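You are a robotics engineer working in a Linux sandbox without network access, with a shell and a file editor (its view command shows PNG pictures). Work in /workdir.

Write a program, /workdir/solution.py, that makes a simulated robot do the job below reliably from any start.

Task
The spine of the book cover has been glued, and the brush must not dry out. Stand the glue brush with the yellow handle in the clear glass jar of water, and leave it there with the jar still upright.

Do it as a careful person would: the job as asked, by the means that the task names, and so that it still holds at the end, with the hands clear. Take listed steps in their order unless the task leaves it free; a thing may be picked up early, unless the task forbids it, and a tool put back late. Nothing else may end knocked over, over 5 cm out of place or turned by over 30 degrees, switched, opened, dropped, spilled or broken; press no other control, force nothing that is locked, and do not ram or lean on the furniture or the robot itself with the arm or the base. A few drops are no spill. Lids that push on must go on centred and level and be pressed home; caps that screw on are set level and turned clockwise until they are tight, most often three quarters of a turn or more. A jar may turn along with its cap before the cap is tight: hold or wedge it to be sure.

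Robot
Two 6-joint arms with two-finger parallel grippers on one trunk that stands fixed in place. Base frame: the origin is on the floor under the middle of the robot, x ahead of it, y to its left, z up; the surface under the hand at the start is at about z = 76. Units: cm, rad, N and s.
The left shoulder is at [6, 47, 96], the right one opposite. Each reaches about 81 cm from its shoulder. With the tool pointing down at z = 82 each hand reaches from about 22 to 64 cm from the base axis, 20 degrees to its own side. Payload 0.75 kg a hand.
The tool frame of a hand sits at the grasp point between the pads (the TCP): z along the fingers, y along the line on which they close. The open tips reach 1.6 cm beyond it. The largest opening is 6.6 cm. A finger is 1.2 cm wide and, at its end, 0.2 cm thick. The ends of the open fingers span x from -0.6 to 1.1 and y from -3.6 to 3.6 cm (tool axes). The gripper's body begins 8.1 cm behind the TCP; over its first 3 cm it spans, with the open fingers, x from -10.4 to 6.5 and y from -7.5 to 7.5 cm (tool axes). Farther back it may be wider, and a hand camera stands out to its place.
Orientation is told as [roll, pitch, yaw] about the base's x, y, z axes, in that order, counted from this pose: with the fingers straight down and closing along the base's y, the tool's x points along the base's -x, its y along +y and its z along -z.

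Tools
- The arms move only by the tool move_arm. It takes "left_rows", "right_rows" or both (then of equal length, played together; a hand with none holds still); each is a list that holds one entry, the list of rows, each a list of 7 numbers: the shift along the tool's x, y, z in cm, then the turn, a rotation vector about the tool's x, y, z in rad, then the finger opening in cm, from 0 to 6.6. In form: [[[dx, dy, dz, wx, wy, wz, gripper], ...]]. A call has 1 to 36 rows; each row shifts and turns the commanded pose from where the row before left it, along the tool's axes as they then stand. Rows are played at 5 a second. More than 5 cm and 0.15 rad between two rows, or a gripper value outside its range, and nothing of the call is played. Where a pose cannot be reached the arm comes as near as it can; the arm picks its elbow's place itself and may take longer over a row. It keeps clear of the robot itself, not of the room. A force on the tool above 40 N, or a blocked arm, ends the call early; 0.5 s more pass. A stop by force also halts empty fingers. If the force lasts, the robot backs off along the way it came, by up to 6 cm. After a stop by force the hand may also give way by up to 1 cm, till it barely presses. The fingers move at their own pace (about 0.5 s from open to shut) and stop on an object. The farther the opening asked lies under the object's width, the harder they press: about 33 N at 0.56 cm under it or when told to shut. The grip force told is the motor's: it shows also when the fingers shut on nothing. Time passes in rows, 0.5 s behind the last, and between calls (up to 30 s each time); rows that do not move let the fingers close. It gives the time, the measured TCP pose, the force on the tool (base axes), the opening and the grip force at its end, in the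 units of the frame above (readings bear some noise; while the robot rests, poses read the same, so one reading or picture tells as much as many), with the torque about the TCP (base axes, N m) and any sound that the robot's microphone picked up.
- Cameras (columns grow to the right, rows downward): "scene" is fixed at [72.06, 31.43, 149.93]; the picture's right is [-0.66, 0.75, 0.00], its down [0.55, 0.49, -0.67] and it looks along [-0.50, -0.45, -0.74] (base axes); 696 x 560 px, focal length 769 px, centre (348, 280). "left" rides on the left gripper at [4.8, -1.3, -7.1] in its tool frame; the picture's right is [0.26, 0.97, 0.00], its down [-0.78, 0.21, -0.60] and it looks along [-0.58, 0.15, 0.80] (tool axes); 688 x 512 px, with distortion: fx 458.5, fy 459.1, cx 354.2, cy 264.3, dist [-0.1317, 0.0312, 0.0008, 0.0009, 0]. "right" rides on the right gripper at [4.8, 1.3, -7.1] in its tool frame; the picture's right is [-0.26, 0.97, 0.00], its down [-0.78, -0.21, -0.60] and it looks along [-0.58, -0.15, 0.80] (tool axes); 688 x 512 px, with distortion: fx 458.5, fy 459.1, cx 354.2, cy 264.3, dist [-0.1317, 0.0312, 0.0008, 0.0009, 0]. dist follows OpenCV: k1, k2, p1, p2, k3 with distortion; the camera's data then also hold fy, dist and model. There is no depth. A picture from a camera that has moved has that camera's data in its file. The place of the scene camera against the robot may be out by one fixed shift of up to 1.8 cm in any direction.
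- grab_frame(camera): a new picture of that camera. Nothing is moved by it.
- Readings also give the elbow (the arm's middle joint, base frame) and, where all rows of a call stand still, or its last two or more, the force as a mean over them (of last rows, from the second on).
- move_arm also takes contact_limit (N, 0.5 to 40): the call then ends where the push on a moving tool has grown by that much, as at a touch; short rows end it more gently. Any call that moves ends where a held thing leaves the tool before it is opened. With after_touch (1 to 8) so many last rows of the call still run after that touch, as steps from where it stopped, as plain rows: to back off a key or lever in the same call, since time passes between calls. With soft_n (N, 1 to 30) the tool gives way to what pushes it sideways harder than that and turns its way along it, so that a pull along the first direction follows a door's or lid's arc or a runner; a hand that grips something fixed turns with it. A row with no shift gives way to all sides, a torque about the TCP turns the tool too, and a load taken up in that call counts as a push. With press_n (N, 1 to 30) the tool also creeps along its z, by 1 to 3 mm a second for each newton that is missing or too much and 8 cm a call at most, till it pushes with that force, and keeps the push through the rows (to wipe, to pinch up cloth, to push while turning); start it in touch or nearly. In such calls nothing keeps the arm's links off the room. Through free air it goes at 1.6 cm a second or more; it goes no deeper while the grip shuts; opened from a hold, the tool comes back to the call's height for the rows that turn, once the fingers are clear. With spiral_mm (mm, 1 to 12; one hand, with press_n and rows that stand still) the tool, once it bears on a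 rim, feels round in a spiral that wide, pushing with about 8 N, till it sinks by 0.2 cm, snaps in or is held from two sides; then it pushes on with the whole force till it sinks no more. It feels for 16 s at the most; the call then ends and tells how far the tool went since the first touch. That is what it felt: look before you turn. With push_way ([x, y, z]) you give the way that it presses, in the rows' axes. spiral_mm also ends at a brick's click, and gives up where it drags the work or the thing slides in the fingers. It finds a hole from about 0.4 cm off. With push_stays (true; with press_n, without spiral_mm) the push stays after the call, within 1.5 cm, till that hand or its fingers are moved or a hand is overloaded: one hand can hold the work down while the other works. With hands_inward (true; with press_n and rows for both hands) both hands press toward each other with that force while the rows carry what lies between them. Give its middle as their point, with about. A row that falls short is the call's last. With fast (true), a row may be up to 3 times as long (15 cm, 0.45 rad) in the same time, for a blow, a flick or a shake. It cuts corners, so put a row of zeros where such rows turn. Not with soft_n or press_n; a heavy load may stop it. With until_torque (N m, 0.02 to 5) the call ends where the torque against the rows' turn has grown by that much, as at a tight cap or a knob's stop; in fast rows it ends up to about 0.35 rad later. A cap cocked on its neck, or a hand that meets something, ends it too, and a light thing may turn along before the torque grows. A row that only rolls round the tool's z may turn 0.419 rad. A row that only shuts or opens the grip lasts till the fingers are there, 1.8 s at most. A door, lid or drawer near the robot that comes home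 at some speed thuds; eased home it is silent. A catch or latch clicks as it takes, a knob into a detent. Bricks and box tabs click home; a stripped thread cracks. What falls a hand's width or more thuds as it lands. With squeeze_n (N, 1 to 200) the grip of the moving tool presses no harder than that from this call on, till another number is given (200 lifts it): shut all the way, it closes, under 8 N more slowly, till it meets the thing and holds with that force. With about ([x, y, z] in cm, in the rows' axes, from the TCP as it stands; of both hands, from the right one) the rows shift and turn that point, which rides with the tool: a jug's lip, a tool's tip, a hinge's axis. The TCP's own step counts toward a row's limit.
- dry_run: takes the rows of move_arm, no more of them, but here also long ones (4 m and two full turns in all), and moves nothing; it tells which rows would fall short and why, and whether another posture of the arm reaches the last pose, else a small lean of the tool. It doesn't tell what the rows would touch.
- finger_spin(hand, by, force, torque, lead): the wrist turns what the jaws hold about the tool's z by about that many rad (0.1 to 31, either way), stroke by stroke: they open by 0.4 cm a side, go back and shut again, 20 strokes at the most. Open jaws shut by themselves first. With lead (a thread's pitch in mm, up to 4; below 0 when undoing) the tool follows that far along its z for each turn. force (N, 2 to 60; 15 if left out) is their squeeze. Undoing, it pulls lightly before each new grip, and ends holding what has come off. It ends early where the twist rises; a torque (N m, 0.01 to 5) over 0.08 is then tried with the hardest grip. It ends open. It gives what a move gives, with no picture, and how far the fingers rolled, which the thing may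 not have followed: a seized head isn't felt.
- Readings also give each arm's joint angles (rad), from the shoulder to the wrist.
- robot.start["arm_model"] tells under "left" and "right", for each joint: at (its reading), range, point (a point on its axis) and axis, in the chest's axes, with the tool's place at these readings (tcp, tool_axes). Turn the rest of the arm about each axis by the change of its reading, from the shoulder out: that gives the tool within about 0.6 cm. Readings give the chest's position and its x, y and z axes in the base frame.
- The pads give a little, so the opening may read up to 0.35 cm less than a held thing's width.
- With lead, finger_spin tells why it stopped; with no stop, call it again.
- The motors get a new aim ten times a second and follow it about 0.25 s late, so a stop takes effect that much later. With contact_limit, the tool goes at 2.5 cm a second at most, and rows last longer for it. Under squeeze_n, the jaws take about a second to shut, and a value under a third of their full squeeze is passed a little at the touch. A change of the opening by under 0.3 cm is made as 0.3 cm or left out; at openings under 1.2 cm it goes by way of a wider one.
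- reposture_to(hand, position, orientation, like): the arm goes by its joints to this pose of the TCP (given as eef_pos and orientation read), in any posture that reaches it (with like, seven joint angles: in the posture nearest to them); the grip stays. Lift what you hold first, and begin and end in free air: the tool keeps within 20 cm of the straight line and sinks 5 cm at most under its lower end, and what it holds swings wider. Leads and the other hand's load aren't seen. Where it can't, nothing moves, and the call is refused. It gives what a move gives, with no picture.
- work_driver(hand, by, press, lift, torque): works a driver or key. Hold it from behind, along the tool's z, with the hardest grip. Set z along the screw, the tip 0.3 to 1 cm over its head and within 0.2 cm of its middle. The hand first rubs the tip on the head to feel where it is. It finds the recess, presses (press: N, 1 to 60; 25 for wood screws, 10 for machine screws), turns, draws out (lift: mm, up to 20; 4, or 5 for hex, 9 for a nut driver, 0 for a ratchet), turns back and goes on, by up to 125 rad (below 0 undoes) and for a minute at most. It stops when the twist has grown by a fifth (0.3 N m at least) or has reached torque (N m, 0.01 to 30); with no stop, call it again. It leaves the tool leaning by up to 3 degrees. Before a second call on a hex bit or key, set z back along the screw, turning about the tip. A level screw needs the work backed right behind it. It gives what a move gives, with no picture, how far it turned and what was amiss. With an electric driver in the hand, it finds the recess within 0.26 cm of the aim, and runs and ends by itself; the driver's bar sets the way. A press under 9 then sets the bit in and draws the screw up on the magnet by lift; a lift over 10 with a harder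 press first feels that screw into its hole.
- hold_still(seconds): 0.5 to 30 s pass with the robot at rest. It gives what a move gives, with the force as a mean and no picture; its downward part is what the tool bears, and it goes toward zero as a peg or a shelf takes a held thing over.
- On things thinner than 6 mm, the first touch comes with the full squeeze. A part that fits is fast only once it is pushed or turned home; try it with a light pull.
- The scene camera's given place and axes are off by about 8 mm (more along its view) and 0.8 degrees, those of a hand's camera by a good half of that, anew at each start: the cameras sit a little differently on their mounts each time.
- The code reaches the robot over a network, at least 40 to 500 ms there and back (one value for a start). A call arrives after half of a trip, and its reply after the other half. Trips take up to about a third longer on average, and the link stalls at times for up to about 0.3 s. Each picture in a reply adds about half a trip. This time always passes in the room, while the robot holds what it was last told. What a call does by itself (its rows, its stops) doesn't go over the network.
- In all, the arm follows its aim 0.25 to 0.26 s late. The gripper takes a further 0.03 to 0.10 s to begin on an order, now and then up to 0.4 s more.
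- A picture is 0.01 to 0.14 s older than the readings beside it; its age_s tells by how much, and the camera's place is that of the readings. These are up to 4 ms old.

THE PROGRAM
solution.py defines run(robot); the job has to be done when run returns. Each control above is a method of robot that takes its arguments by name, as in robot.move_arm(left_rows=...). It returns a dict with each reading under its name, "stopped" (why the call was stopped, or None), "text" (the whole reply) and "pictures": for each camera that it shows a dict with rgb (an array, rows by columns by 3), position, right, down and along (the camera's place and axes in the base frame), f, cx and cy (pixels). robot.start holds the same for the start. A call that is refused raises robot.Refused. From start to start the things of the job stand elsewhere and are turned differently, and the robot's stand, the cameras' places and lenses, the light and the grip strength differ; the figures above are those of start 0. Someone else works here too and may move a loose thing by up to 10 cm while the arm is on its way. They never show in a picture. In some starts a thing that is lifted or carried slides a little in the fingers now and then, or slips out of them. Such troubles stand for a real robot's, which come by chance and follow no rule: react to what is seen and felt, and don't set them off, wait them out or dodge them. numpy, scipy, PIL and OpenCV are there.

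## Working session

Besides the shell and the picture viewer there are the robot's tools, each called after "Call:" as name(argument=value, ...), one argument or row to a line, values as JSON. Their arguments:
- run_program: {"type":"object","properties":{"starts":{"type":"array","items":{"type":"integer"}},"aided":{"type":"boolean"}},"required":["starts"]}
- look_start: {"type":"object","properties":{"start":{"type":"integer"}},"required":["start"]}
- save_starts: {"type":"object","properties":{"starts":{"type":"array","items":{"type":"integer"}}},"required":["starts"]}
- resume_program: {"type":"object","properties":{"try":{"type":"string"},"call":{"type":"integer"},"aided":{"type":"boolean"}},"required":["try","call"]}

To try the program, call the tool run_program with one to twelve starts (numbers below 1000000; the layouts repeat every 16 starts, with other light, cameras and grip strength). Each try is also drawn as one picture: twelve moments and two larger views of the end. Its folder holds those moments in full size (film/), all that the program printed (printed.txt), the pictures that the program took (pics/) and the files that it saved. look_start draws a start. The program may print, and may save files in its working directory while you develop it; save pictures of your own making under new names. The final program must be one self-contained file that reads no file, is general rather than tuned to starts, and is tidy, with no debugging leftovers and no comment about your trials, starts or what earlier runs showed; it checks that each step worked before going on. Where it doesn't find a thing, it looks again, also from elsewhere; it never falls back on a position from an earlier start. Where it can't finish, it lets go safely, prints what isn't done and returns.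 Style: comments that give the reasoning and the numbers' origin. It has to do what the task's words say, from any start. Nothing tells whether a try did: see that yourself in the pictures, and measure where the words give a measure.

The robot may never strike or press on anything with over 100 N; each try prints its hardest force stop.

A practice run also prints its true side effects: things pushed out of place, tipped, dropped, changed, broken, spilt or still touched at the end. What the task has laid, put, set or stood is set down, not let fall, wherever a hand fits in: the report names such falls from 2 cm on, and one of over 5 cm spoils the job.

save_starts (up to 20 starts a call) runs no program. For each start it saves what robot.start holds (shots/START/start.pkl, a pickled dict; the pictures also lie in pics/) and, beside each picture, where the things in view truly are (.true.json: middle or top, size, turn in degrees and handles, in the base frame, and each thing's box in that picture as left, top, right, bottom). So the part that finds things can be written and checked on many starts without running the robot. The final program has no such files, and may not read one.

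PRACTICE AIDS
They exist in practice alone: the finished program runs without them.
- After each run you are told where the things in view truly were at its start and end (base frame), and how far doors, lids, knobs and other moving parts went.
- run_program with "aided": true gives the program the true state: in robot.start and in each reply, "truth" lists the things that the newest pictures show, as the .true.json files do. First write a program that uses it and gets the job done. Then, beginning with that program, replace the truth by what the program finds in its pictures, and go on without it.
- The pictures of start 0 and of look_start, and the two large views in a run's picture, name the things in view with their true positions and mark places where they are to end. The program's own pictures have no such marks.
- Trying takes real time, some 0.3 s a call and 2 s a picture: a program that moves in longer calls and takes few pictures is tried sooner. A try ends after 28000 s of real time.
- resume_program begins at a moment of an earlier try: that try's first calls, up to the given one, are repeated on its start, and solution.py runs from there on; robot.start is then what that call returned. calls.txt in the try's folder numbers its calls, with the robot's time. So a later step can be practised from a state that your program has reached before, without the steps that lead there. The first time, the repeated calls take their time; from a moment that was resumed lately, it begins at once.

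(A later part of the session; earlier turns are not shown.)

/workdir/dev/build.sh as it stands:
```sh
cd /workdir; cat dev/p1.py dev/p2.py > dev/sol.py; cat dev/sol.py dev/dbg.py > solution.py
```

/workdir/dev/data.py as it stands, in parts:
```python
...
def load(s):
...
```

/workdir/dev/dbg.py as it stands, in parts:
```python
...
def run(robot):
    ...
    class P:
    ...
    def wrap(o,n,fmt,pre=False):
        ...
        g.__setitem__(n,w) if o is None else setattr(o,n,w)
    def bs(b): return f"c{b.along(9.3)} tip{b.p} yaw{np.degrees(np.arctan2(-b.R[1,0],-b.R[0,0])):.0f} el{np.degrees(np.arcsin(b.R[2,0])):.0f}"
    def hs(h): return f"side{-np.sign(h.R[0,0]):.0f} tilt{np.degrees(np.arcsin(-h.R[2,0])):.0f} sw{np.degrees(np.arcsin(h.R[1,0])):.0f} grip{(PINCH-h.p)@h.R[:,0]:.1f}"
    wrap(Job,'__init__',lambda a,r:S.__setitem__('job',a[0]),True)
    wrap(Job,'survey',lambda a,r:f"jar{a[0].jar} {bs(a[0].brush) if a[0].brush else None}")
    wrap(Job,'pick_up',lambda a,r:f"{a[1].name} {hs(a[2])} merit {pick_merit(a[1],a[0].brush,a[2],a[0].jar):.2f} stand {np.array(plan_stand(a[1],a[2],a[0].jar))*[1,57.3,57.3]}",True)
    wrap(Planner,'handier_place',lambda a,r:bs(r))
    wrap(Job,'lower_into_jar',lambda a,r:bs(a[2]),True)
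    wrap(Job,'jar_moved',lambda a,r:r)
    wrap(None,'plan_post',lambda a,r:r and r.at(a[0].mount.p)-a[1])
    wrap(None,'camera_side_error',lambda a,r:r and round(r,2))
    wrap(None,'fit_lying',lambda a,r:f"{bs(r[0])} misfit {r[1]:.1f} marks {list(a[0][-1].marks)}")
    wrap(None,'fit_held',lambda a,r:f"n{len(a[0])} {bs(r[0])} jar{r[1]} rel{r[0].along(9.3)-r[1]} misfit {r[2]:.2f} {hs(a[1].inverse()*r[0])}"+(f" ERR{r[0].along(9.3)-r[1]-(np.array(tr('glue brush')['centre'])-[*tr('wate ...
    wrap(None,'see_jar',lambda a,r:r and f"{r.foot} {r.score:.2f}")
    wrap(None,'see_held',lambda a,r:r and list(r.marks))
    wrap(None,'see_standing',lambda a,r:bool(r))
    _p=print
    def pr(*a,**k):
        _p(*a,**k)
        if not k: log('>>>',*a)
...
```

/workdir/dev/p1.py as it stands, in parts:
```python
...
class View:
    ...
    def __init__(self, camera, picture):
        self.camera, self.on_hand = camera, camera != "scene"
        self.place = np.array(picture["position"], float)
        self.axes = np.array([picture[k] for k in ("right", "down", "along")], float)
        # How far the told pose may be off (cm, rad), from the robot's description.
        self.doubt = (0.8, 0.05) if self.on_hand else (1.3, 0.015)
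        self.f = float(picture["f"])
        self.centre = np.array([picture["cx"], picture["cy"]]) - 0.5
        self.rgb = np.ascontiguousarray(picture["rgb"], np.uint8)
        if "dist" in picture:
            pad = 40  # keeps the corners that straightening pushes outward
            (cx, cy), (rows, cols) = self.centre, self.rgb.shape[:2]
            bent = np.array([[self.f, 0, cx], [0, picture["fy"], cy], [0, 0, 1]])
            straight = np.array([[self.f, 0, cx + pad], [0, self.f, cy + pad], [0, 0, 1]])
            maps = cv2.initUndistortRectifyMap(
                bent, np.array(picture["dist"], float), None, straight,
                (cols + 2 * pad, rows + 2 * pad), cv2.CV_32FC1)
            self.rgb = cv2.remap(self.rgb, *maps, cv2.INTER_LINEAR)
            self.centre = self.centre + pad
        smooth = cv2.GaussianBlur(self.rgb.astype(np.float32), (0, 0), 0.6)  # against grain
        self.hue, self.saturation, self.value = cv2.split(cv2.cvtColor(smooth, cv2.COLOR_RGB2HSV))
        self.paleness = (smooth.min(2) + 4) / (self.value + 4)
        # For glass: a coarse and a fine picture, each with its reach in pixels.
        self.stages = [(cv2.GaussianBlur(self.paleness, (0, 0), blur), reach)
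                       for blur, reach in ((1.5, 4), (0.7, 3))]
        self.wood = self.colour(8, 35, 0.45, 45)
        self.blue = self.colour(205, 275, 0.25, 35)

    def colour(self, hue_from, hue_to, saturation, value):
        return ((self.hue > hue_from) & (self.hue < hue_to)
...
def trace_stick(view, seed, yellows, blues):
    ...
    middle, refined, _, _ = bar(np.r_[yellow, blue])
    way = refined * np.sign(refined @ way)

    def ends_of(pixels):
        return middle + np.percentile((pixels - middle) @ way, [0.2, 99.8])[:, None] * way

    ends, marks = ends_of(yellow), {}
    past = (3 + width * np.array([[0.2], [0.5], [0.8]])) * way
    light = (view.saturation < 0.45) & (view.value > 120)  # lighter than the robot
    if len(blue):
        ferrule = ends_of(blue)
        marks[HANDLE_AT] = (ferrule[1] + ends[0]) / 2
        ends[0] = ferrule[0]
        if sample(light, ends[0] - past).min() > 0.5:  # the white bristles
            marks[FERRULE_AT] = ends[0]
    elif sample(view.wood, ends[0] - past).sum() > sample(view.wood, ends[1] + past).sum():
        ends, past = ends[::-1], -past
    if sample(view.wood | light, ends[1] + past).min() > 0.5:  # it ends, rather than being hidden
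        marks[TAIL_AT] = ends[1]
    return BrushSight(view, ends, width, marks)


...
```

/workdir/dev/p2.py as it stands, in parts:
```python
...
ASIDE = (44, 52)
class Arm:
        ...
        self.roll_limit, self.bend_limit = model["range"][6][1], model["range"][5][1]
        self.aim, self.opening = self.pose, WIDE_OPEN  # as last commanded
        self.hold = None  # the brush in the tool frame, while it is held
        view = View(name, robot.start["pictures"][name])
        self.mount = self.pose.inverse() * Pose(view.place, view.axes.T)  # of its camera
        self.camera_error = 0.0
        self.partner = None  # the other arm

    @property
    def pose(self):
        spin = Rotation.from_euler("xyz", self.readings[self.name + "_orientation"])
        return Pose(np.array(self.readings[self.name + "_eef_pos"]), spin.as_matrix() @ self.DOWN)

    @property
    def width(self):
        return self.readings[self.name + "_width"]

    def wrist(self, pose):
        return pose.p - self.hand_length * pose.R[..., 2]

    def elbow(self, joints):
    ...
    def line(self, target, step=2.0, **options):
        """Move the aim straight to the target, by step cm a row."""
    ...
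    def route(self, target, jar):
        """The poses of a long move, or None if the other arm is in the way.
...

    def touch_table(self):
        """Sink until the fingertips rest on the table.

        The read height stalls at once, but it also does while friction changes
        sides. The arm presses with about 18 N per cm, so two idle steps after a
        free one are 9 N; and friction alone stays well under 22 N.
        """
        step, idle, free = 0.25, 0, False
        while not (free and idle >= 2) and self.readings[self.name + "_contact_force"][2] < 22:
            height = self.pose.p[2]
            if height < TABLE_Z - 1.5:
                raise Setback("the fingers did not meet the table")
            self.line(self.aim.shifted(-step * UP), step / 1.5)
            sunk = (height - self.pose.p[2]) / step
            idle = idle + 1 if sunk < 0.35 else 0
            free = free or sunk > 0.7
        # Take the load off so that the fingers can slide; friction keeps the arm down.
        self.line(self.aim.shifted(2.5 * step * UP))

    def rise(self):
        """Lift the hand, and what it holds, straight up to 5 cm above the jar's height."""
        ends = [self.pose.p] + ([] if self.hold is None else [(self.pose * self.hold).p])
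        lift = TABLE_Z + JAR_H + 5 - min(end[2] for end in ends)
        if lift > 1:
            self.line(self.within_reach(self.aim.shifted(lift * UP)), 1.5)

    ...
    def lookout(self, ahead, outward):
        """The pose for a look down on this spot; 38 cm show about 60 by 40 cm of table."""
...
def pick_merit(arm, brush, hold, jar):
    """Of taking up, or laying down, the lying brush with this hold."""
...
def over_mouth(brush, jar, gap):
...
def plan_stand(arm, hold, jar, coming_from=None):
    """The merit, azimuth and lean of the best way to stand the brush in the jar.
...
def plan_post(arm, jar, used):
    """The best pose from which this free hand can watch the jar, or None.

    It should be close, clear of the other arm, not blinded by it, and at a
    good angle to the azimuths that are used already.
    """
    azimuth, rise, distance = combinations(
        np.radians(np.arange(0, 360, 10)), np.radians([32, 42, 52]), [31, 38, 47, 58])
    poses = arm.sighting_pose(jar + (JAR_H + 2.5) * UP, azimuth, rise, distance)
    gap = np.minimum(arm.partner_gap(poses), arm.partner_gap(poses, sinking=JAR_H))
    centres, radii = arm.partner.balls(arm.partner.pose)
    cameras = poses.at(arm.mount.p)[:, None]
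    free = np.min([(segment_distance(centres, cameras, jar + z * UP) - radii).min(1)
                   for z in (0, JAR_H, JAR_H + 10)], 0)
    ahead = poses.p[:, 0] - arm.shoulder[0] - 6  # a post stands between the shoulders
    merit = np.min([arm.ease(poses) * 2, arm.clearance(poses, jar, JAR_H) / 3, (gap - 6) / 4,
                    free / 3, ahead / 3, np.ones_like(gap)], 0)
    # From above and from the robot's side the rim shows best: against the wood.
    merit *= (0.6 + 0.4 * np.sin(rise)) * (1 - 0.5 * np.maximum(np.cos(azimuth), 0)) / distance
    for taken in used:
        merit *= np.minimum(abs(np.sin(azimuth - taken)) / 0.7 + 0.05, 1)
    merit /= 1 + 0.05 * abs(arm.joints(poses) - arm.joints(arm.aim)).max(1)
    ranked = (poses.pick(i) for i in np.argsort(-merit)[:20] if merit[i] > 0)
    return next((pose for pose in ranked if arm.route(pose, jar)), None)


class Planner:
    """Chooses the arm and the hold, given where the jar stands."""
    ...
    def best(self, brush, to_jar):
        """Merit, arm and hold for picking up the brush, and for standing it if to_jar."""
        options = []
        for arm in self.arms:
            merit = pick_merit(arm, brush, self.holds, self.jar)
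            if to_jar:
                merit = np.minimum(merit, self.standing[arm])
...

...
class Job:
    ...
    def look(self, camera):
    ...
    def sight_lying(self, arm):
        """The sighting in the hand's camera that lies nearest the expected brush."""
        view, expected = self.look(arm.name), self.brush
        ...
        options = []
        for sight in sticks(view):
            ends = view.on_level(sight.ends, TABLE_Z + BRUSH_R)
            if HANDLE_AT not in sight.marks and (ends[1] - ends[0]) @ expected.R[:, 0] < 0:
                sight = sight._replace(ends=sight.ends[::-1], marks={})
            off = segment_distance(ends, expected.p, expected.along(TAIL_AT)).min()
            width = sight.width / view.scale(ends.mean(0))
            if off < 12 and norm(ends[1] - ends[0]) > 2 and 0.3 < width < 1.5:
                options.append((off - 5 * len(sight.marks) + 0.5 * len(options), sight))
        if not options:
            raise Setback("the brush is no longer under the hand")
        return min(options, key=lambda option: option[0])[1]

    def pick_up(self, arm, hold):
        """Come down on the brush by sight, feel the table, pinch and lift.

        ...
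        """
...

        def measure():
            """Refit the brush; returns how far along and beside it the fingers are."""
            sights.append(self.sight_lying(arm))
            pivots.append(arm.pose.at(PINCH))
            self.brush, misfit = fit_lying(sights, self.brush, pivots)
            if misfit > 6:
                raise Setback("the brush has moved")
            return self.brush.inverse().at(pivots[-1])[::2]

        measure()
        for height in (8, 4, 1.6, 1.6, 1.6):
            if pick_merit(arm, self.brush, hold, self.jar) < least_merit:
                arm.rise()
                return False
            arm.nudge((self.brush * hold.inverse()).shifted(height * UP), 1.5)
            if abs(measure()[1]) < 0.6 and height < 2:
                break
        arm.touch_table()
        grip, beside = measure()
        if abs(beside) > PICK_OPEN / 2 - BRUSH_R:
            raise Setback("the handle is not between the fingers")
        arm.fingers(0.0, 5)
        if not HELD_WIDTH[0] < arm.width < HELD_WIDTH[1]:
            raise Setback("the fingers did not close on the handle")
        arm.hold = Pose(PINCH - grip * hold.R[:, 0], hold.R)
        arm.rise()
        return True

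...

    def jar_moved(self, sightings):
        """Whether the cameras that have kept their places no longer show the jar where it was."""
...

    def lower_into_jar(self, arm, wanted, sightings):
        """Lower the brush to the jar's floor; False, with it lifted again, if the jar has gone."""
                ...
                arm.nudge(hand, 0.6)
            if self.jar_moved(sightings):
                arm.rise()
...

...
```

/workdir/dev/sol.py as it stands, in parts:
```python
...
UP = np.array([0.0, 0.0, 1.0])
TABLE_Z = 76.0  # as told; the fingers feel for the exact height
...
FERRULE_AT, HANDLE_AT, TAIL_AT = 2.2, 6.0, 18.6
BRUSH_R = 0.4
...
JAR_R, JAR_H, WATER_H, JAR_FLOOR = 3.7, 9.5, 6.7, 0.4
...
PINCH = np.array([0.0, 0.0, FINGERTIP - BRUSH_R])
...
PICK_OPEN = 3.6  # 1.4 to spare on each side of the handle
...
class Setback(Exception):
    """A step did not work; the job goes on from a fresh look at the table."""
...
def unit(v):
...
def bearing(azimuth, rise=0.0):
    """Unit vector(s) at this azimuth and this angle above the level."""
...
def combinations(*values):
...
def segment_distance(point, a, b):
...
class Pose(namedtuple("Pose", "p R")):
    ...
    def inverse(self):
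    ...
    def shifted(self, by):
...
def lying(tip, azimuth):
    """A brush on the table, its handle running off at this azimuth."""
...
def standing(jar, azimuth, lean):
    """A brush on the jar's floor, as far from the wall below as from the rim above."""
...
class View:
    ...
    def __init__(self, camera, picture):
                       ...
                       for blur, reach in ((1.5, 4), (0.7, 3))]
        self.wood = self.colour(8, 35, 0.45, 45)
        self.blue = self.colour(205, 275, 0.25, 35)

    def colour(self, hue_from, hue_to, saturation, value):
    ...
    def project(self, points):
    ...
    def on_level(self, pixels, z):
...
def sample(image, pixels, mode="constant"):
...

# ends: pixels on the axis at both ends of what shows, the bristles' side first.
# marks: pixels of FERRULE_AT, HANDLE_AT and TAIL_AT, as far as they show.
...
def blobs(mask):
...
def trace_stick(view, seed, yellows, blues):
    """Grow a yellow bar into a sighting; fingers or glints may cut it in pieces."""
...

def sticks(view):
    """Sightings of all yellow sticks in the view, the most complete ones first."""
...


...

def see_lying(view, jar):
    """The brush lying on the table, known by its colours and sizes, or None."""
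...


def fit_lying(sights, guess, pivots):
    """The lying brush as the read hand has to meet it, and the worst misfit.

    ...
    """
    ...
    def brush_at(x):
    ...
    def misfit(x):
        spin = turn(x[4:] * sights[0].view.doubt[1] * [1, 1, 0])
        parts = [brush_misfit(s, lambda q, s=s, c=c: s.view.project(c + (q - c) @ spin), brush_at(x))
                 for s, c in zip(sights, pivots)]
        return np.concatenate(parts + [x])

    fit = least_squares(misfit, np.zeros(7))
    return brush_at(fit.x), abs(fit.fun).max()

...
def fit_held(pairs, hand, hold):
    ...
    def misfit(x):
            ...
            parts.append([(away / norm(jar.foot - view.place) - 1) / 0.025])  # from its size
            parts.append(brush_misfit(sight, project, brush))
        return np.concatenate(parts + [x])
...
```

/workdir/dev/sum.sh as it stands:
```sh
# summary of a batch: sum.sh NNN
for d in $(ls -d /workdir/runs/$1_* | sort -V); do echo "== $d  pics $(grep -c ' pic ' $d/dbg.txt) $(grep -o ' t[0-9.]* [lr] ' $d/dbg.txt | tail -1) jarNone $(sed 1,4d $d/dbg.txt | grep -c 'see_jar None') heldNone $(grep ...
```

View /workdir/dev/m.png

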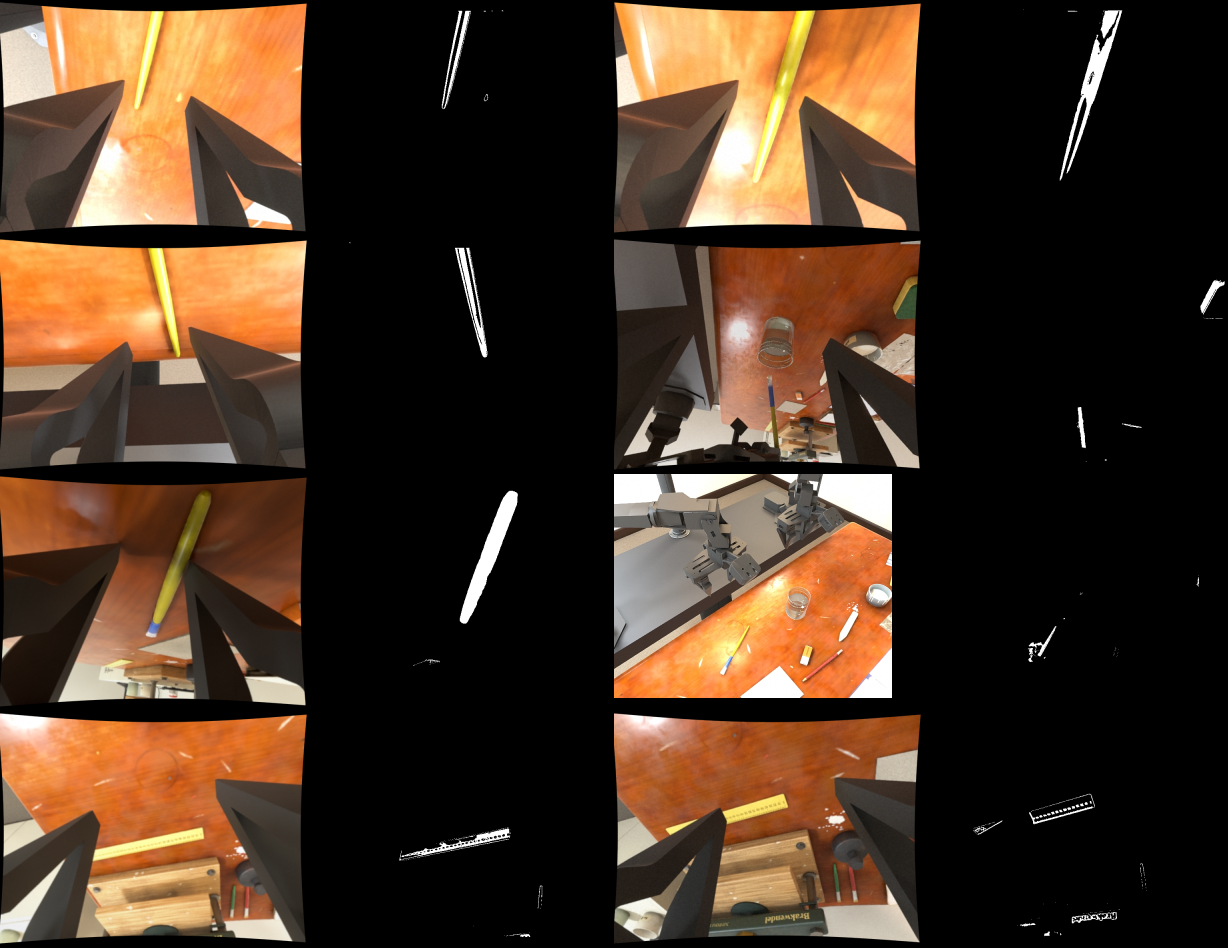

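```bash
cd /workdir && grep -v see_jar runs/010_start9/dbg.txt | awk '/^  8[2-9] |^  9[0-9] |^  1[0-4][0-9] /{p=1} /^  14[2-9] /{exit} p' | sed 's/ J\[.*//; s/ z\[76.0, 76.8\]//' | cut -c1-150
```

```text
  82 t113.0 r n16 [31.77, -14.55, 103.91] lag [-0.08 -0.5   0.41] F [-10.1, -11.6, -5.2] w 6.59   B[48.4, -7.5, 76.4] y-76.0 t0
  83 pic scene B[48.4, -7.5, 76.4] y-76.0 t0
  84 pic left B[48.4, -7.5, 76.4] y-76.0 t0
  85 pic right B[48.4, -7.5, 76.4] y-76.0 t0
survey jar[47.41 17.04 76.  ] c[47.31 -6.95 76.4 ] tip[ 49.65 -15.95  76.4 ] yaw-75 el0
pick_up left side-1 tilt30 sw0 grip13.0 merit 1.00 stand [ 1.  0. 20.]
  86 t119.3 r n16 [34.0, -52.16, 102.97] lag [ 0.15 -0.11 -0.53] F [12.7, -2.4, 1.7] w 6.59   B[48.4, -7.5, 76.4] y-76.0 t0
  87 t123.3 l n17 [44.42, 4.8, 92.09] lag [ 0.22 -0.15  0.65] F [-2.0, 1.4, 5.2] w 3.59   B[48.4, -7.5, 76.4] y-76.0 t0
  88 pic left B[48.4, -7.5, 76.4] y-76.0 t0
camera_side_error 0.31
fit_lying c[49.23 -8.59 76.44] tip[ 51.97 -17.47  76.44] yaw-73 el0 misfit 0.3 marks [6.0, 2.2]
  89 t125.7 l n8 [48.01, -4.43, 85.21] lag [ 0.26 -0.11  0.38] F [-18.7, 21.3, 0.8] w 3.59   B[48.4, -7.5, 76.4] y-76.0 t0
  90 pic left B[48.4, -7.5, 76.4] y-76.0 t0
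camera_side_error None
fit_lying c[48.07 -8.42 76.52] tip[ 50.79 -17.32  76.52] yaw-73 el0 misfit 1.5 marks [6.0, 2.2]
  91 t127.1 l n3 [47.1, -4.35, 82.2] lag [ 0.54 -0.15  1.02] F [3.8, -3.6, 5.7] w 3.59   B[48.4, -7.5, 76.4] y-76.0 t0
  92 pic left B[48.4, -7.5, 76.4] y-76.0 t0
camera_side_error 0.44
fit_lying c[47.97 -6.4  77.93] tip[ 50.59 -15.32  77.93] yaw-74 el0 misfit 4.0 marks [6.0]
  93 t128.2 l n2 [45.99, -2.33, 78.33] lag [-0.23 -0.21 -1.22] F [17.2, -20.3, -4.0] w 3.59   B[48.6, -7.4, 76.4] y-72.0 t0
  94 pic left B[48.6, -7.4, 76.4] y-72.0 t0
camera_side_error None
fit_lying c[47.93 -5.62 77.7 ] tip[ 50.72 -14.49  77.7 ] yaw-73 el0 misfit 9.1 marks [6.0]
>>> Setback: the brush has moved.
  95 t129.6 l n3 [45.98, -2.27, 78.3] lag [-0.24 -0.15 -1.25] F [16.2, -18.3, -4.5] w 3.59   B[48.6, -7.4, 76.4] y-72.0 t0
  96 t132.0 l n9 [46.16, -1.99, 89.27] lag [-0.06  0.13 -2.48] F [0.2, -1.0, -8.3] w 3.59   B[48.6, -7.4, 76.4] y-72.0 t0
  97 t133.2 r n3 [33.87, -52.24, 103.03] lag [ 0.02 -0.19 -0.47] F [6.5, -0.9, -1.2] w 6.59   B[48.6, -7.4, 76.4] y-72.0 t0
  98 t137.0 l n16 [32.28, 13.69, 102.67] lag [ 0.59 -0.23 -0.79] F [14.7, -14.8, 1.6] w 6.59   B[48.6, -7.4, 76.4] y-72.0 t0
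  99 t140.8 r n16 [31.84, -14.51, 103.88] lag [-0.01 -0.46  0.38] F [-10.6, -10.5, -4.3] w 6.59   B[48.6, -7.4, 76.4] y-72.0 t0
  100 pic scene B[48.6, -7.4, 76.4] y-72.0 t0
  101 pic left B[48.6, -7.4, 76.4] y-72.0 t0
  102 pic right B[48.6, -7.4, 76.4] y-72.0 t0
survey jar[47.42 17.05 76.  ] c[47.46 -6.81 76.4 ] tip[ 50.51 -15.6   76.4 ] yaw-71 el0
pick_up left side-1 tilt30 sw0 grip13.0 merit 1.00 stand [ 1.  0. 20.]
  103 t146.8 r n16 [34.1, -52.0, 102.93] lag [ 0.25  0.05 -0.57] F [14.3, -2.6, 0.9] w 6.59   B[48.6, -7.4, 76.4] y-72.0 t0
  104 t150.6 l n16 [43.55, 4.66, 92.27] lag [ 0.13 -0.14  0.83] F [-2.7, 3.4, 3.6] w 3.59   B[48.6, -7.4, 76.4] y-72.0 t0
  105 pic left B[48.6, -7.4, 76.4] y-72.0 t0
camera_side_error 0.33
fit_lying c[49.35 -8.27 76.44] tip[ 52.78 -16.92  76.44] yaw-68 el0 misfit 0.3 marks [6.0, 2.2]
  106 t153.1 l n8 [48.02, -4.18, 85.29] lag [ 0.38 -0.05  0.64] F [-19.3, 20.6, 0.8] w 3.59   B[48.6, -7.4, 76.4] y-72.0 t0
  107 pic left B[48.6, -7.4, 76.4] y-72.0 t0
camera_side_error None
fit_lying c[48.35 -8.22 76.54] tip[ 51.76 -16.87  76.54] yaw-68 el0 misfit 1.3 marks [6.0, 2.2]
  108 t154.4 l n3 [47.01, -4.35, 82.13] lag [ 0.63 -0.18  1.19] F [2.9, -2.6, 5.7] w 3.59   B[48.6, -7.4, 76.4] y-72.0 t0
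  109 pic left B[48.6, -7.4, 76.4] y-72.0 t0
camera_side_error 0.34
fit_lying c[48.08 -6.58 77.7 ] tip[ 51.44 -15.25  77.7 ] yaw-69 el0 misfit 2.6 marks [6.0]
  110 t155.6 l n2 [45.99, -2.62, 78.32] lag [ 0.08 -0.23 -0.83] F [14.5, -15.6, -0.1] w 3.59   B[48.6, -7.4, 76.4] y-72.0 t0
  111 pic left B[48.6, -7.4, 76.4] y-72.0 t0
camera_side_error None
fit_lying c[47.92 -5.86 78.07] tip[ 51.25 -14.55  78.07] yaw-69 el0 misfit 3.3 marks [6.0]
  112 t156.8 l n2 [46.27, -1.72, 79.67] lag [-0.03 -0.1  -1.87] F [16.6, -18.4, -7.7] w 3.59   B[48.6, -7.4, 76.4] y-72.0 t0
  113 pic left B[48.6, -7.4, 76.4] y-72.0 t0
camera_side_error None
fit_lying c[48.31 -6.14 77.34] tip[ 51.58 -14.85  77.34] yaw-69 el0 misfit 4.9 marks [6.0]
  114 t158.0 l n2 [46.14, -1.59, 79.44] lag [-0.16  0.03 -1.85] F [17.7, -19.5, -6.9] w 3.59   B[48.6, -7.4, 76.4] y-72.0 t0
  115 t158.9 l n2 [46.14, -1.59, 79.4] lag [-0.16  0.03 -1.64] F [16.6, -17.9, -6.2] w 3.59   B[48.6, -7.4, 76.4] y-72.0 t0
  116 t159.9 l n2 [46.21, -1.61, 79.44] lag [-0.09  0.01 -1.35] F [13.1, -14.7, -4.2] w 3.59   B[48.6, -7.4, 76.4] y-72.0 t0
  117 t160.7 l n1 [46.18, -1.58, 79.48] lag [-0.12  0.04 -1.93] F [14.3, -16.2, -9.1] w 3.59   B[48.6, -7.4, 76.4] y-72.0 t0
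  118 pic left B[48.6, -7.4, 76.4] y-72.0 t0
camera_side_error None
fit_lying c[48.39 -6.12 77.2 ] tip[ 51.65 -14.83  77.2 ] yaw-69 el0 misfit 5.4 marks [6.0]
  119 t162.7 l n5 [46.14, -1.54, 79.45] lag [-0.16  0.08 -1.96] F [16.0, -19.6, -6.2] w 0.0   B[48.6, -7.4, 76.4] y-72.0 t0
>>> Setback: the fingers did not close on the handle.
  120 t164.1 l n3 [46.11, -1.51, 79.49] lag [-0.19  0.11 -1.92] F [17.4, -18.7, -6.8] w 3.59   B[48.6, -7.4, 76.4] y-72.0 t0
  121 t166.3 l n8 [46.27, -1.44, 89.89] lag [-0.03  0.18 -2.53] F [0.8, -0.4, -9.2] w 3.59   B[48.6, -7.4, 76.4] y-72.0 t0
  122 t167.4 r n3 [33.92, -52.03, 103.03] lag [ 0.07  0.02 -0.47] F [5.0, -1.0, -0.8] w 6.59   B[48.6, -7.4, 76.4] y-72.0 t0
  123 t171.2 l n16 [32.17, 13.46, 102.61] lag [ 0.48 -0.46 -0.85] F [14.9, -14.9, 2.2] w 6.59   B[48.6, -7.4, 76.4] y-72.0 t0
  124 t175.1 r n16 [31.93, -14.56, 103.92] lag [ 0.08 -0.51  0.42] F [-11.5, -12.3, -4.7] w 6.59   B[48.6, -7.4, 76.4] y-72.0 t0
  125 pic scene B[48.6, -7.4, 76.4] y-72.0 t0
  126 pic left B[48.6, -7.4, 76.4] y-72.0 t0
  127 pic right B[48.6, -7.4, 76.4] y-72.0 t0
survey jar[47.41 17.08 76.  ] c[47.46 -6.81 76.4 ] tip[ 50.51 -15.6   76.4 ] yaw-71 el0
pick_up left side-1 tilt30 sw0 grip13.0 merit 1.00 stand [ 1.  0. 20.]
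  128 t181.2 r n16 [34.03, -52.1, 102.89] lag [ 0.18 -0.05 -0.61] F [13.8, -2.4, 1.2] w 6.59   B[48.6, -7.4, 76.4] y-72.0 t0
  129 t185.0 l n16 [43.65, 4.58, 92.5] lag [ 0.22 -0.23  1.06] F [1.7, -0.7, 7.2] w 3.59   B[48.6, -7.4, 76.4] y-72.0 t0
  130 pic left B[48.6, -7.4, 76.4] y-72.0 t0
camera_side_error 0.33
fit_lying c[49.36 -8.32 76.44] tip[ 52.79 -16.97  76.44] yaw-68 el0 misfit 0.3 marks [6.0, 2.2]
  131 t187.6 l n9 [47.77, -4.11, 84.79] lag [ 0.22 -0.01  0.37] F [-17.9, 20.6, 0.2] w 3.59   B[48.6, -7.4, 76.4] y-72.0 t0
  132 pic left B[48.6, -7.4, 76.4] y-72.0 t0
camera_side_error None
fit_lying c[48.5  -8.26 76.51] tip[ 51.91 -16.91  76.51] yaw-68 el0 misfit 1.1 marks [6.0, 2.2]
  133 t188.9 l n3 [47.28, -4.54, 81.95] lag [ 0.58 -0.29  0.78] F [3.3, -3.5, 5.3] w 3.59   B[48.6, -7.4, 76.4] y-72.0 t0
  134 pic left B[48.6, -7.4, 76.4] y-72.0 t0
camera_side_error 0.37
fit_lying c[48.3  -6.95 77.37] tip[ 51.65 -15.62  77.37] yaw-69 el0 misfit 2.8 marks [6.0]
  135 t190.1 l n2 [46.22, -3.01, 78.32] lag [ 0.05 -0.36 -0.91] F [16.8, -19.7, -3.9] w 3.59   B[48.6, -7.4, 76.4] y-72.0 t0
  136 pic left B[48.6, -7.4, 76.4] y-72.0 t0
camera_side_error None
fit_lying c[47.89 -5.74 78.17] tip[ 51.21 -14.43  78.17] yaw-69 el0 misfit 3.5 marks [6.0]
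  137 t191.3 l n2 [46.03, -1.32, 79.59] lag [-0.27  0.05 -2.13] F [17.5, -18.7, -7.5] w 3.59   B[48.6, -7.4, 76.4] y-72.0 t0
  138 pic left B[48.6, -7.4, 76.4] y-72.0 t0
camera_side_error None
fit_lying c[48.56 -6.66 77.3 ] tip[ 51.84 -15.36  77.3 ] yaw-69 el0 misfit 5.5 marks [6.0, 18.6]
  139 t192.5 l n2 [46.11, -1.29, 79.66] lag [-0.19  0.08 -1.81] F [15.9, -17.8, -5.7] w 3.59   B[48.6, -7.4, 76.4] y-72.0 t0
  140 t193.4 l n2 [46.12, -1.28, 79.68] lag [-0.18  0.09 -1.54] F [3.3, -3.7, -4.4] w 3.59   B[48.6, -7.4, 76.4] y-72.0 t0
  141 t194.5 l n2 [46.21, -1.38, 79.74] lag [-0.09 -0.01 -1.23] F [8.2, -9.5, -3.4] w 3.59   B[48.6, -7.4, 76.4] y-72.0 t0
```

```bash
cd /workdir && sed -n 24,30p runs/010_start3/calls.txt; python3 dev/ov.py 4 0.48 010_start3:26 010_start11:185,320 010_start15:24,62 010_start5:$(grep -B3 -m1 " w 0.[5-8]" runs/010_start5/dbg.txt | awk '/ pic /{print $1}') 010_start10:$(grep -B3 -m1 " w 0.[5-8]" runs/010_start10/dbg.txt | awk '/ pic /{print $1}') 010_start13:$(grep -B3 -m1 " w 0.[5-8]" runs/010_start13/dbg.txt | awk '/ pic /{print $1}')
cat > solution.py <<'E'
def run(robot):
    for i in range(22):
        r=robot.move_arm(right_rows=[[[0,0,-0.35,0,0,0,0.0]]*2])
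        b=[t for t in r['truth'] if t['name']=='glue brush'][0]
        print(r['t'],r['right_eef_pos'],r['right_width'],r['right_gripper_force'],b['centre'],b.get('foot_top_z'),r['stopped'])
        if i in(0,4,8): robot.grab_frame(camera='right')
        if r['right_width']<.2: break
E
```

```text
24 32.0 s move_arm
25 33.0 s move_arm
26 33.1 s grab_frame
27 35.4 s move_arm
28 38.0 s move_arm
29 39.4 s move_arm
30 40.9 s move_arm
```

View /workdir/dev/m.png

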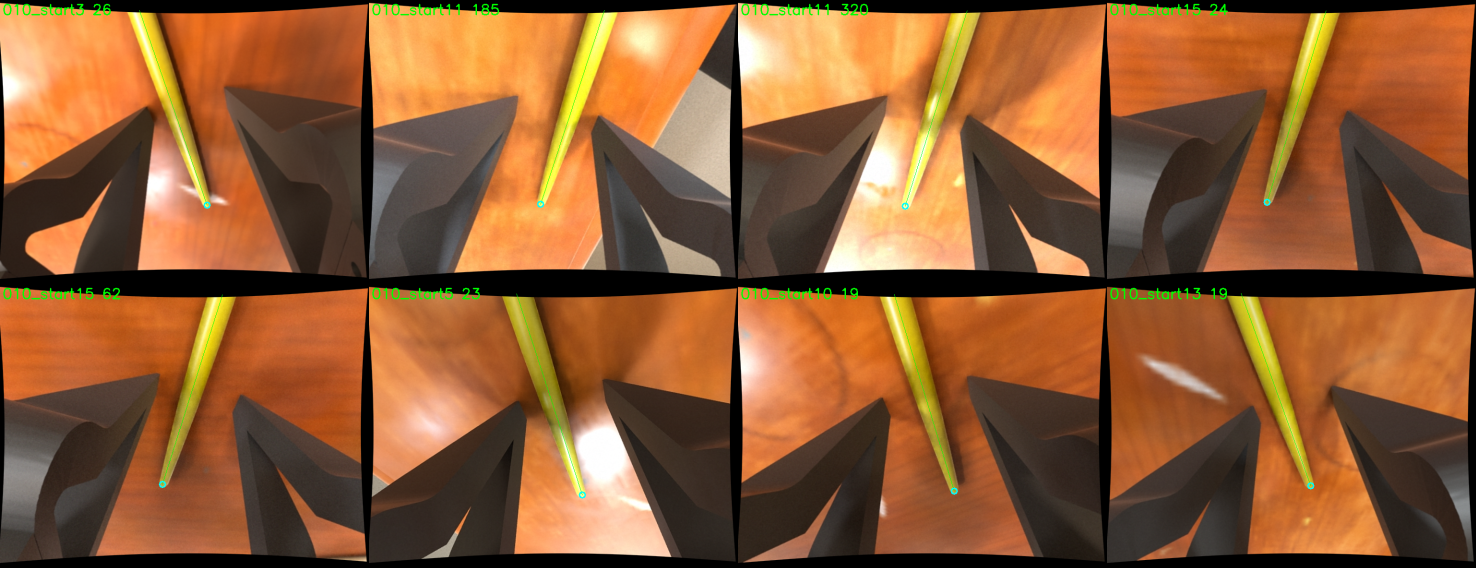

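Call:
resume_program(
  try="010_start3",
  call=27,
  aided=true,
)

```text
start 3: the program ran to its end; ended at 61 s after 25 calls; force stops 0; side effects: glue brush is still touched; picture: runs/011_start3/film.png
truly, at the start (base frame, cm): glue brush middle [41.3, -7.7, 76.4], turned 108.0 degrees; water jar middle [38.3, 16.3, 80.8], turned 127.0 degrees; eraser middle [58.0, -4.0, 76.6], turned -65.0 degrees
truly, at the end (base frame, cm): glue brush middle [41.1, -8.2, 88.6], turned 108.0 degrees; water jar middle [38.3, 16.3, 80.8], turned 127.0 degrees; eraser middle [58.0, -4.0, 76.6], turned -65.0 degrees; grey board middle [59.5, -20.5, 76.1], turned -4.0 degrees; pencil middle [63.5, -2.5, 76.4], turned -96.0 degrees; bone folder middle [60.4, 15.2, 76.3], turned -78.0 degrees; sponge middle [61.5, 48.0, 77.5]; cotton rag middle [59.6, 62.4, 77.0], its own corners [[63.4, 66.8, 76.1], [68.7, 60.5, 76.1], [53.1, 54.3, 76.1], [55.7, 65.1, 76.5]], 64% lying open; glue pot middle [60.5, 33.5, 78.3], turned -90.0 degrees
truly, parts that move: cover spine turns from 90 (shut) to 0 (open) degrees: -0 at the start, -0 to -0 on the way, -0 at the end
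36.5 [42.78, -10.5, 77.39] 0.72 29.6 [41.9, -7.6, 76.4] [76.0, 76.8] None
38.0 [42.6, -10.71, 77.39] 0.72 30.5 [41.7, -7.8, 76.4] [76.0, 76.8] None
39.1 [42.35, -10.86, 77.54] 0.72 29.7 [41.4, -7.9, 76.5] [76.1, 77.0] None
40.2 [42.31, -10.89, 78.2] 0.72 30.2 [41.4, -8.0, 77.2] [76.7, 77.6] None
41.3 [42.24, -10.92, 78.84] 0.72 29.9 [41.3, -8.0, 77.8] [77.3, 78.3] None
42.7 [42.15, -11.0, 79.24] 0.72 30.1 [41.2, -8.1, 78.2] [77.7, 78.7] None
43.8 [42.12, -11.04, 79.9] 0.72 29.8 [41.1, -8.1, 78.9] [78.4, 79.4] None
44.9 [42.13, -11.0, 80.77] 0.72 30.4 [41.1, -8.2, 78.8] [75.8, 81.7] None
46.1 [42.1, -11.04, 81.46] 0.72 30.1 [41.1, -8.2, 79.5] [76.5, 82.4] None
47.4 [42.11, -11.04, 82.18] 0.72 30.2 [41.1, -8.2, 80.2] [77.2, 83.1] None
48.5 [42.13, -11.02, 82.93] 0.72 29.8 [41.1, -8.2, 81.0] [78.0, 83.9] None
49.7 [42.11, -11.02, 83.51] 0.72 29.8 [41.1, -8.2, 81.5] [78.6, 84.5] None
50.8 [42.1, -11.01, 84.21] 0.72 30.1 [41.1, -8.2, 82.2] [79.3, 85.2] None
51.9 [42.11, -10.99, 84.98] 0.72 30.5 [41.1, -8.2, 83.0] [80.1, 85.9] None
53.0 [42.12, -11.0, 85.6] 0.72 29.8 [41.1, -8.2, 83.6] [80.7, 86.6] None
54.1 [42.11, -11.0, 86.31] 0.72 29.8 [41.1, -8.2, 84.3] [81.4, 87.3] None
55.2 [42.03, -11.06, 87.02] 0.72 30.4 [41.0, -8.3, 85.0] [82.1, 88.0] None
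56.3 [42.08, -11.02, 87.77] 0.72 29.9 [41.0, -8.2, 85.8] [82.8, 88.7] None
57.5 [42.09, -11.04, 88.44] 0.72 30.1 [41.0, -8.3, 86.5] [83.5, 89.4] None
58.7 [42.14, -10.98, 89.11] 0.72 30.2 [41.1, -8.2, 87.1] [84.2, 90.1] None
59.8 [42.15, -10.99, 89.91] 0.72 29.4 [41.1, -8.2, 87.9] [84.7, 91.0] None
60.9 [42.13, -10.97, 90.63] 0.72 30.1 [41.1, -8.2, 88.6] [85.4, 91.7] None
```

```bash
cd /workdir && python3 - <<'E'
s=open('dev/p1.py').read()
def rep(a,b):
    global s
    assert s.count(a)==1,a
    s=s.replace(a,b)
rep('''        self.wood = self.colour(8, 35, 0.45, 45)
''','''        red, green, blue = cv2.split(smooth)
        self.yellowness = (np.minimum(red, green) - blue - abs(red - green)) / (self.value + 4)
        self.wood = self.colour(8, 35, 0.45, 45)
''')
a=s.index('def sticks(view):');b=s.index('def see_lying(')
s=s[:a]+'''def prominence(sight):
    """The length in pixels over which the stick is blue, or yellower than both its flanks."""
    view, (first, last) = sight.view, sight.ends
    across = unit(last - first)[::-1] * [1, -1] * (sight.width + 2)
    lanes = np.linspace(first, last, 60) + np.multiply.outer([-1, 1, -0.2, 0, 0.2], across)[:, None]
    yellowness = sample(view.yellowness, lanes)
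    contrast = np.tanh((yellowness[2:].max(0) - yellowness[:2].max(0)) / 0.15)
    return (2 * np.maximum(contrast, sample(view.blue, lanes[3])).mean() - 1) * norm(last - first)


def sticks(view):
    """Sightings of all yellow sticks in the view, the clearest and most complete first."""
    blues, sights = blobs(view.blue), []
    # The wood's hue is near 22 degrees and the handle's near 55. No one limit
    # parts them: warm light reddens the handle and glare turns the wood yellow.
    for hue, saturation in ((36, 0.55), (45, 0.35), (50, 0.62), (52, 0.2)):
        yellows = blobs(view.colour(hue, 80, saturation, 40))
        sights += filter(None, (trace_stick(view, seed, yellows, blues) for seed in yellows))
    ranks = [prominence(sight) * (1 + 0.1 * len(sight.marks)) for sight in sights]
    return [sights[i] for i in np.argsort(ranks)[::-1] if ranks[i] > 0]


def brush_misfit(sight, project, brush, blur):
    """How far a sighting lies from this brush, in units of what the picture can tell.

    That is blur pixels, and on the brush 0.05 cm across it and 0.2 cm along it.
    """
    def scale(at):
        return sight.view.scale(brush.along(at))

    tip, tail = project(brush.along(np.array([[HANDLE_AT], [TAIL_AT - 3]])))
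    way = unit(tail - tip)
    across = (sight.ends - tip) @ [-way[1], way[0]] / (blur + 0.05 * scale(TAIL_AT / 2))
    along = [(pixel - project(brush.along(at))) @ way / (blur + 0.2 * scale(at))
             for at, pixel in sight.marks.items()]
    return np.r_[across, along]


'''+s[b:]
rep('''        parts = [brush_misfit(s, lambda q, s=s, c=c: s.view.project(c + (q - c) @ spin), brush_at(x))
                 for s, c in zip(sights, pivots)]
''','''        # The camera's own error on its mount, half a degree, is 4 pixels.
        parts = [brush_misfit(s, lambda q, s=s, c=c: s.view.project(c + (q - c) @ spin), brush_at(x), 4)
                 for s, c in zip(sights, pivots)]
''')
rep("brush_misfit(sight, project, brush))","brush_misfit(sight, project, brush, 0.7))")
rep('''    fit = least_squares(misfit, np.zeros(7))
''','''    fit = least_squares(misfit, np.zeros(7), loss="soft_l1", f_scale=2)
''')
rep('''# ends: pixels on the axis''','''def jar_has_gone(before, view):
    """Whether bare wood shows where this camera saw the water before; a hand may hide it."""
    azimuth, z = combinations(np.radians(np.arange(0, 360, 15)), np.arange(1, WATER_H))
    water = before.foot + (JAR_R - 1) * bearing(azimuth) + z[:, None] * before.axis
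    then, now = (sample(v.paleness, v.project(water)) for v in (before.view, view))
    bare = (then - now > 0.15) & (sample(view.wood, view.project(water)) > 0.5)
    return norm(view.place - before.view.place) < 1 and bare.mean() > 0.2  # a shift of about 2 cm


# ends: pixels on the axis''')
open('dev/p1.py','w').write(s)

s=open('dev/p2.py').read()
a=s.index('    def jar_moved(');b=s.index('    def lower_into_jar(')
s=s[:a]+s[b:]
rep("if self.jar_moved(sightings):","if any(jar_has_gone(jar, self.look(jar.view.camera)) for jar in sightings):")
a=s.index('    def touch_table(');b=s.index('    def rise(')
s=s[:a]+'''    def touch_table(self):
        """Sink until the fingertips rest on the table.

        The read height then stalls, but so it does while friction changes
        sides, until the read force points up. The arm presses with about 18 N
        per cm, so two idle steps are 9 N. Friction alone stays under 22 N.
        """
        step, idle, sinking = 0.25, 0, False
        while not (sinking and idle >= 2) and self.upward_force < 22:
            height = self.pose.p[2]
            if height < TABLE_Z - 1.5:
                raise Setback("the fingers did not meet the table")
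            self.line(self.aim.shifted(-step * UP), step / 1.5)
            sunk = (height - self.pose.p[2]) / step
            idle = idle + 1 if sunk < 0.35 else 0
            sinking = sinking or (sunk > 0.7 and self.upward_force > 0)
        # Keep some 4 N: the fingers slide, yet a hand that sits askew sinks as they close.
        self.line(self.aim.shifted(1.5 * step * UP))

'''+s[b:]
rep('''    def wrist(self, pose):''','''    @property
    def upward_force(self):
        return self.readings[self.name + "_contact_force"][2]

    def wrist(self, pose):''')
a=s.index('        options = []\n        for sight in sticks(view):');b=s.index('    def pick_up(')
s=s[:a]+'''        for sight in sticks(view):
            ends = view.on_level(sight.ends, TABLE_Z + BRUSH_R)
            if HANDLE_AT not in sight.marks and (ends[1] - ends[0]) @ expected.R[:, 0] < 0:
                sight = sight._replace(ends=sight.ends[::-1], marks={})
            off = segment_distance(ends, expected.p, expected.along(TAIL_AT)).min()
            width = sight.width / view.scale(ends.mean(0))
            if off < 12 and norm(ends[1] - ends[0]) > 2 and 0.3 < width < 1.5:
                return sight
        raise Setback("the brush is no longer under the hand")

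'''+s[b:]
rep('"""The sighting in the hand\'s camera that lies nearest the expected brush."""','"""The brush in the hand\'s camera, near where it is expected; the ferrule may be out of view."""')
a=s.index('        def measure():');b=s.index('        if abs(beside) > PICK_OPEN')
s=s[:a]+'''        def measure():
            """Refit the brush; returns how far along, above and beside it the pinch is."""
            sights.append(self.sight_lying(arm))
            pivots.append(arm.pose.at(PINCH))
            self.brush, misfit = fit_lying(sights, self.brush, pivots)
            if misfit > 6:
                raise Setback("the brush has moved")
            return self.brush.inverse().at(pivots[-1]) * [1, -1, 1]

        measure()
        for height in (9, 5):
            if pick_merit(arm, self.brush, hold, self.jar) < least_merit:
                arm.rise()
                return False
            arm.line((self.brush * hold.inverse()).shifted(height * UP), 1.5)
            _, above, beside = measure()
        # From here on only down and sideways: a joint that turns back upsets the lag.
        for _ in range(5):
            sink = np.clip(above - 1.4, 0, 2)
            arm.line(arm.aim.shifted(self.brush.R @ [0, sink, -beside]), 0.7)
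            _, above, beside = measure()
            if above < 2.2 and abs(beside) < 0.6:
                break
        arm.touch_table()
        grip, _, beside = measure()
'''+s[b:]
rep("[31, 38, 47, 58])","[31, 38, 47, 58, 70])")
open('dev/p2.py','w').write(s)
s=open('dev/dbg.py').read()
rep("wrap(Job,'jar_moved',lambda a,r:r)","wrap(None,'jar_has_gone',lambda a,r:r)")
rep('''misfit {r[1]:.1f} marks''','''rel{r[0].inverse().at(a[2][-1])} misfit {r[1]:.1f} marks''')
open('dev/dbg.py','w').write(s)
E
sed -i 's/jar_moved True/jar_has_gone True/' dev/sum.sh; sh dev/build.sh; python3 dev/ov.py 4 0.4 010_start11:335,352,367,320 010_start14:240 010_start9:94,92 009_start8:33
cd dev; cat > t5.py <<'E'
from sol import *
from data import load
import time
np.set_printoptions(precision=1,suppress=True,linewidth=200)
class R: pass
def put(a,P):
    a.readings[a.name+'_eef_pos']=P.p;a.readings[a.name+'_orientation']=Rotation.from_matrix(P.R@a.DOWN).as_euler('xyz');a.aim=P
for s in range(16):
    d,T=load(s);r=R();r.start=d;j=Job(r);t0=time.time()
    b=T['scene']['glue brush'];jar=np.r_[T['scene']['water jar']['centre'][:2],76];az=np.radians(b['yaw'])+np.pi
    br=lying(np.array(b['centre'])-9.3*bearing(az),az)
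    pl=Planner(j.arms,jar);m,a,h=pl.best(br,True);o=a.partner
    put(o,o.lookout(*ASIDE));put(a,(br*h.inverse()).shifted(14*UP));a.hold=h
    m,*plan=plan_stand(a,h,jar,a.aim);P=over_mouth(standing(jar,*plan),jar,5)*h.inverse()
    ok=a.route(P,jar) is not None;put(a,P);used=[];out=[]
    for k in range(3):
        p=plan_post(o,jar,used)
        if p is None: out.append(None);break
        put(o,p);c=p.at(o.mount.p)-jar-12*UP;used.append(np.arctan2(c[1],c[0]));out.append((round(np.degrees(used[-1])),round(np.degrees(np.arcsin(unit(c)[2]))),round(norm(c))))
    print(s,a.name,jar[:2],np.degrees(plan),ok,out,round(time.time()-t0,1))
E
python3 t5.py
```

```text
0 right [43.3 13. ] [30. 10.] True [(100, 42, 31), (140, 42, 38), (60, 32, 31)] 0.3
1 left [44.   9.5] [230.  20.] True [(-90, 32, 31), (-140, 32, 31), (-170, 32, 31)] 0.3
2 right [40.3  6.3] [110.  20.] True [(110, 32, 31), (160, 32, 31), (-160, 42, 38)] 0.3
3 right [38.3 16.3] [40. 10.] True [(110, 42, 31), (70, 42, 31), (160, 42, 38)] 0.3
4 right [42.2  6.9] [100.  20.] True [(110, 32, 31), (160, 32, 31), (-160, 42, 38)] 0.3
5 right [42.8 11.9] [30. 10.] True [(100, 42, 31), (140, 42, 38), (60, 32, 31)] 0.3
6 right [47.6 13.4] [40.  0.] True [(110, 52, 31), (160, 42, 38), (70, 32, 31)] 0.3
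7 right [42.1 13.5] [90. 20.] True [(110, 42, 31), (160, 32, 31), (-150, 32, 38)] 0.3
8 right [35.5 -3.4] [330.  20.] True [(100, 32, 38), (70, 42, 38), (130, 32, 47)] 0.3
9 left [48.8 17.1] [50. 20.] True [(-100, 32, 47), (-150, 32, 47), (-120, 32, 47)] 0.3
10 right [32.2 11.6] [20. 20.] True [(90, 32, 31), (50, 32, 31), (120, 42, 38)] 0.3
11 left [50.7 39. ] [90. 20.] True [(-130, 32, 70), (-120, 32, 58), (-130, 32, 70)] 0.3
12 right [42.   6.4] [100.  20.] True [(110, 32, 31), (160, 32, 31), (-160, 42, 38)] 0.3
13 right [39.2 11.3] [90. 20.] True [(120, 32, 31), (160, 32, 31), (80, 32, 31)] 0.3
14 left [33.7 25.4] [70. 20.] True [(-80, 32, 47), (-120, 32, 47), (-90, 32, 47)] 0.4
15 left [35.7 18.6] [50. 20.] True [(-80, 32, 38), (-100, 32, 38), (-130, 32, 47)] 0.4<sys>:0: UserWarning: Gimbal lock detected. Setting third angle to zero since it is not possible to uniquely determine all angles.
```

View /workdir/dev/m.png

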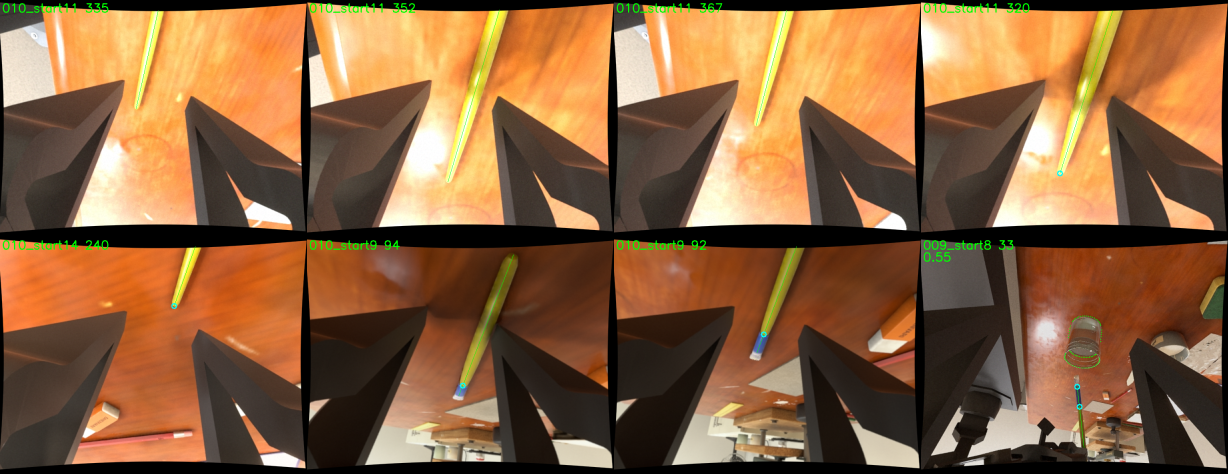

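```bash
cd /workdir && python3 - <<'E'
s=open('dev/p1.py').read()
a='''    light = (view.saturation < 0.45) & (view.value > 120)  # lighter than the robot
'''
assert a in s
s=s.replace(a,'').replace("sample(light,","sample(view.light,").replace("view.wood | light","view.wood | view.light")
s=s.replace('''        self.blue = self.colour(205, 275, 0.25, 35)
''','''        self.blue = self.colour(205, 275, 0.25, 35)
        self.light = (self.value > 120) & (self.yellowness < 0.2)  # neither robot nor handle
''')
open('dev/p1.py','w').write(s)
E
sh dev/build.sh
```

```text
(no output)
```

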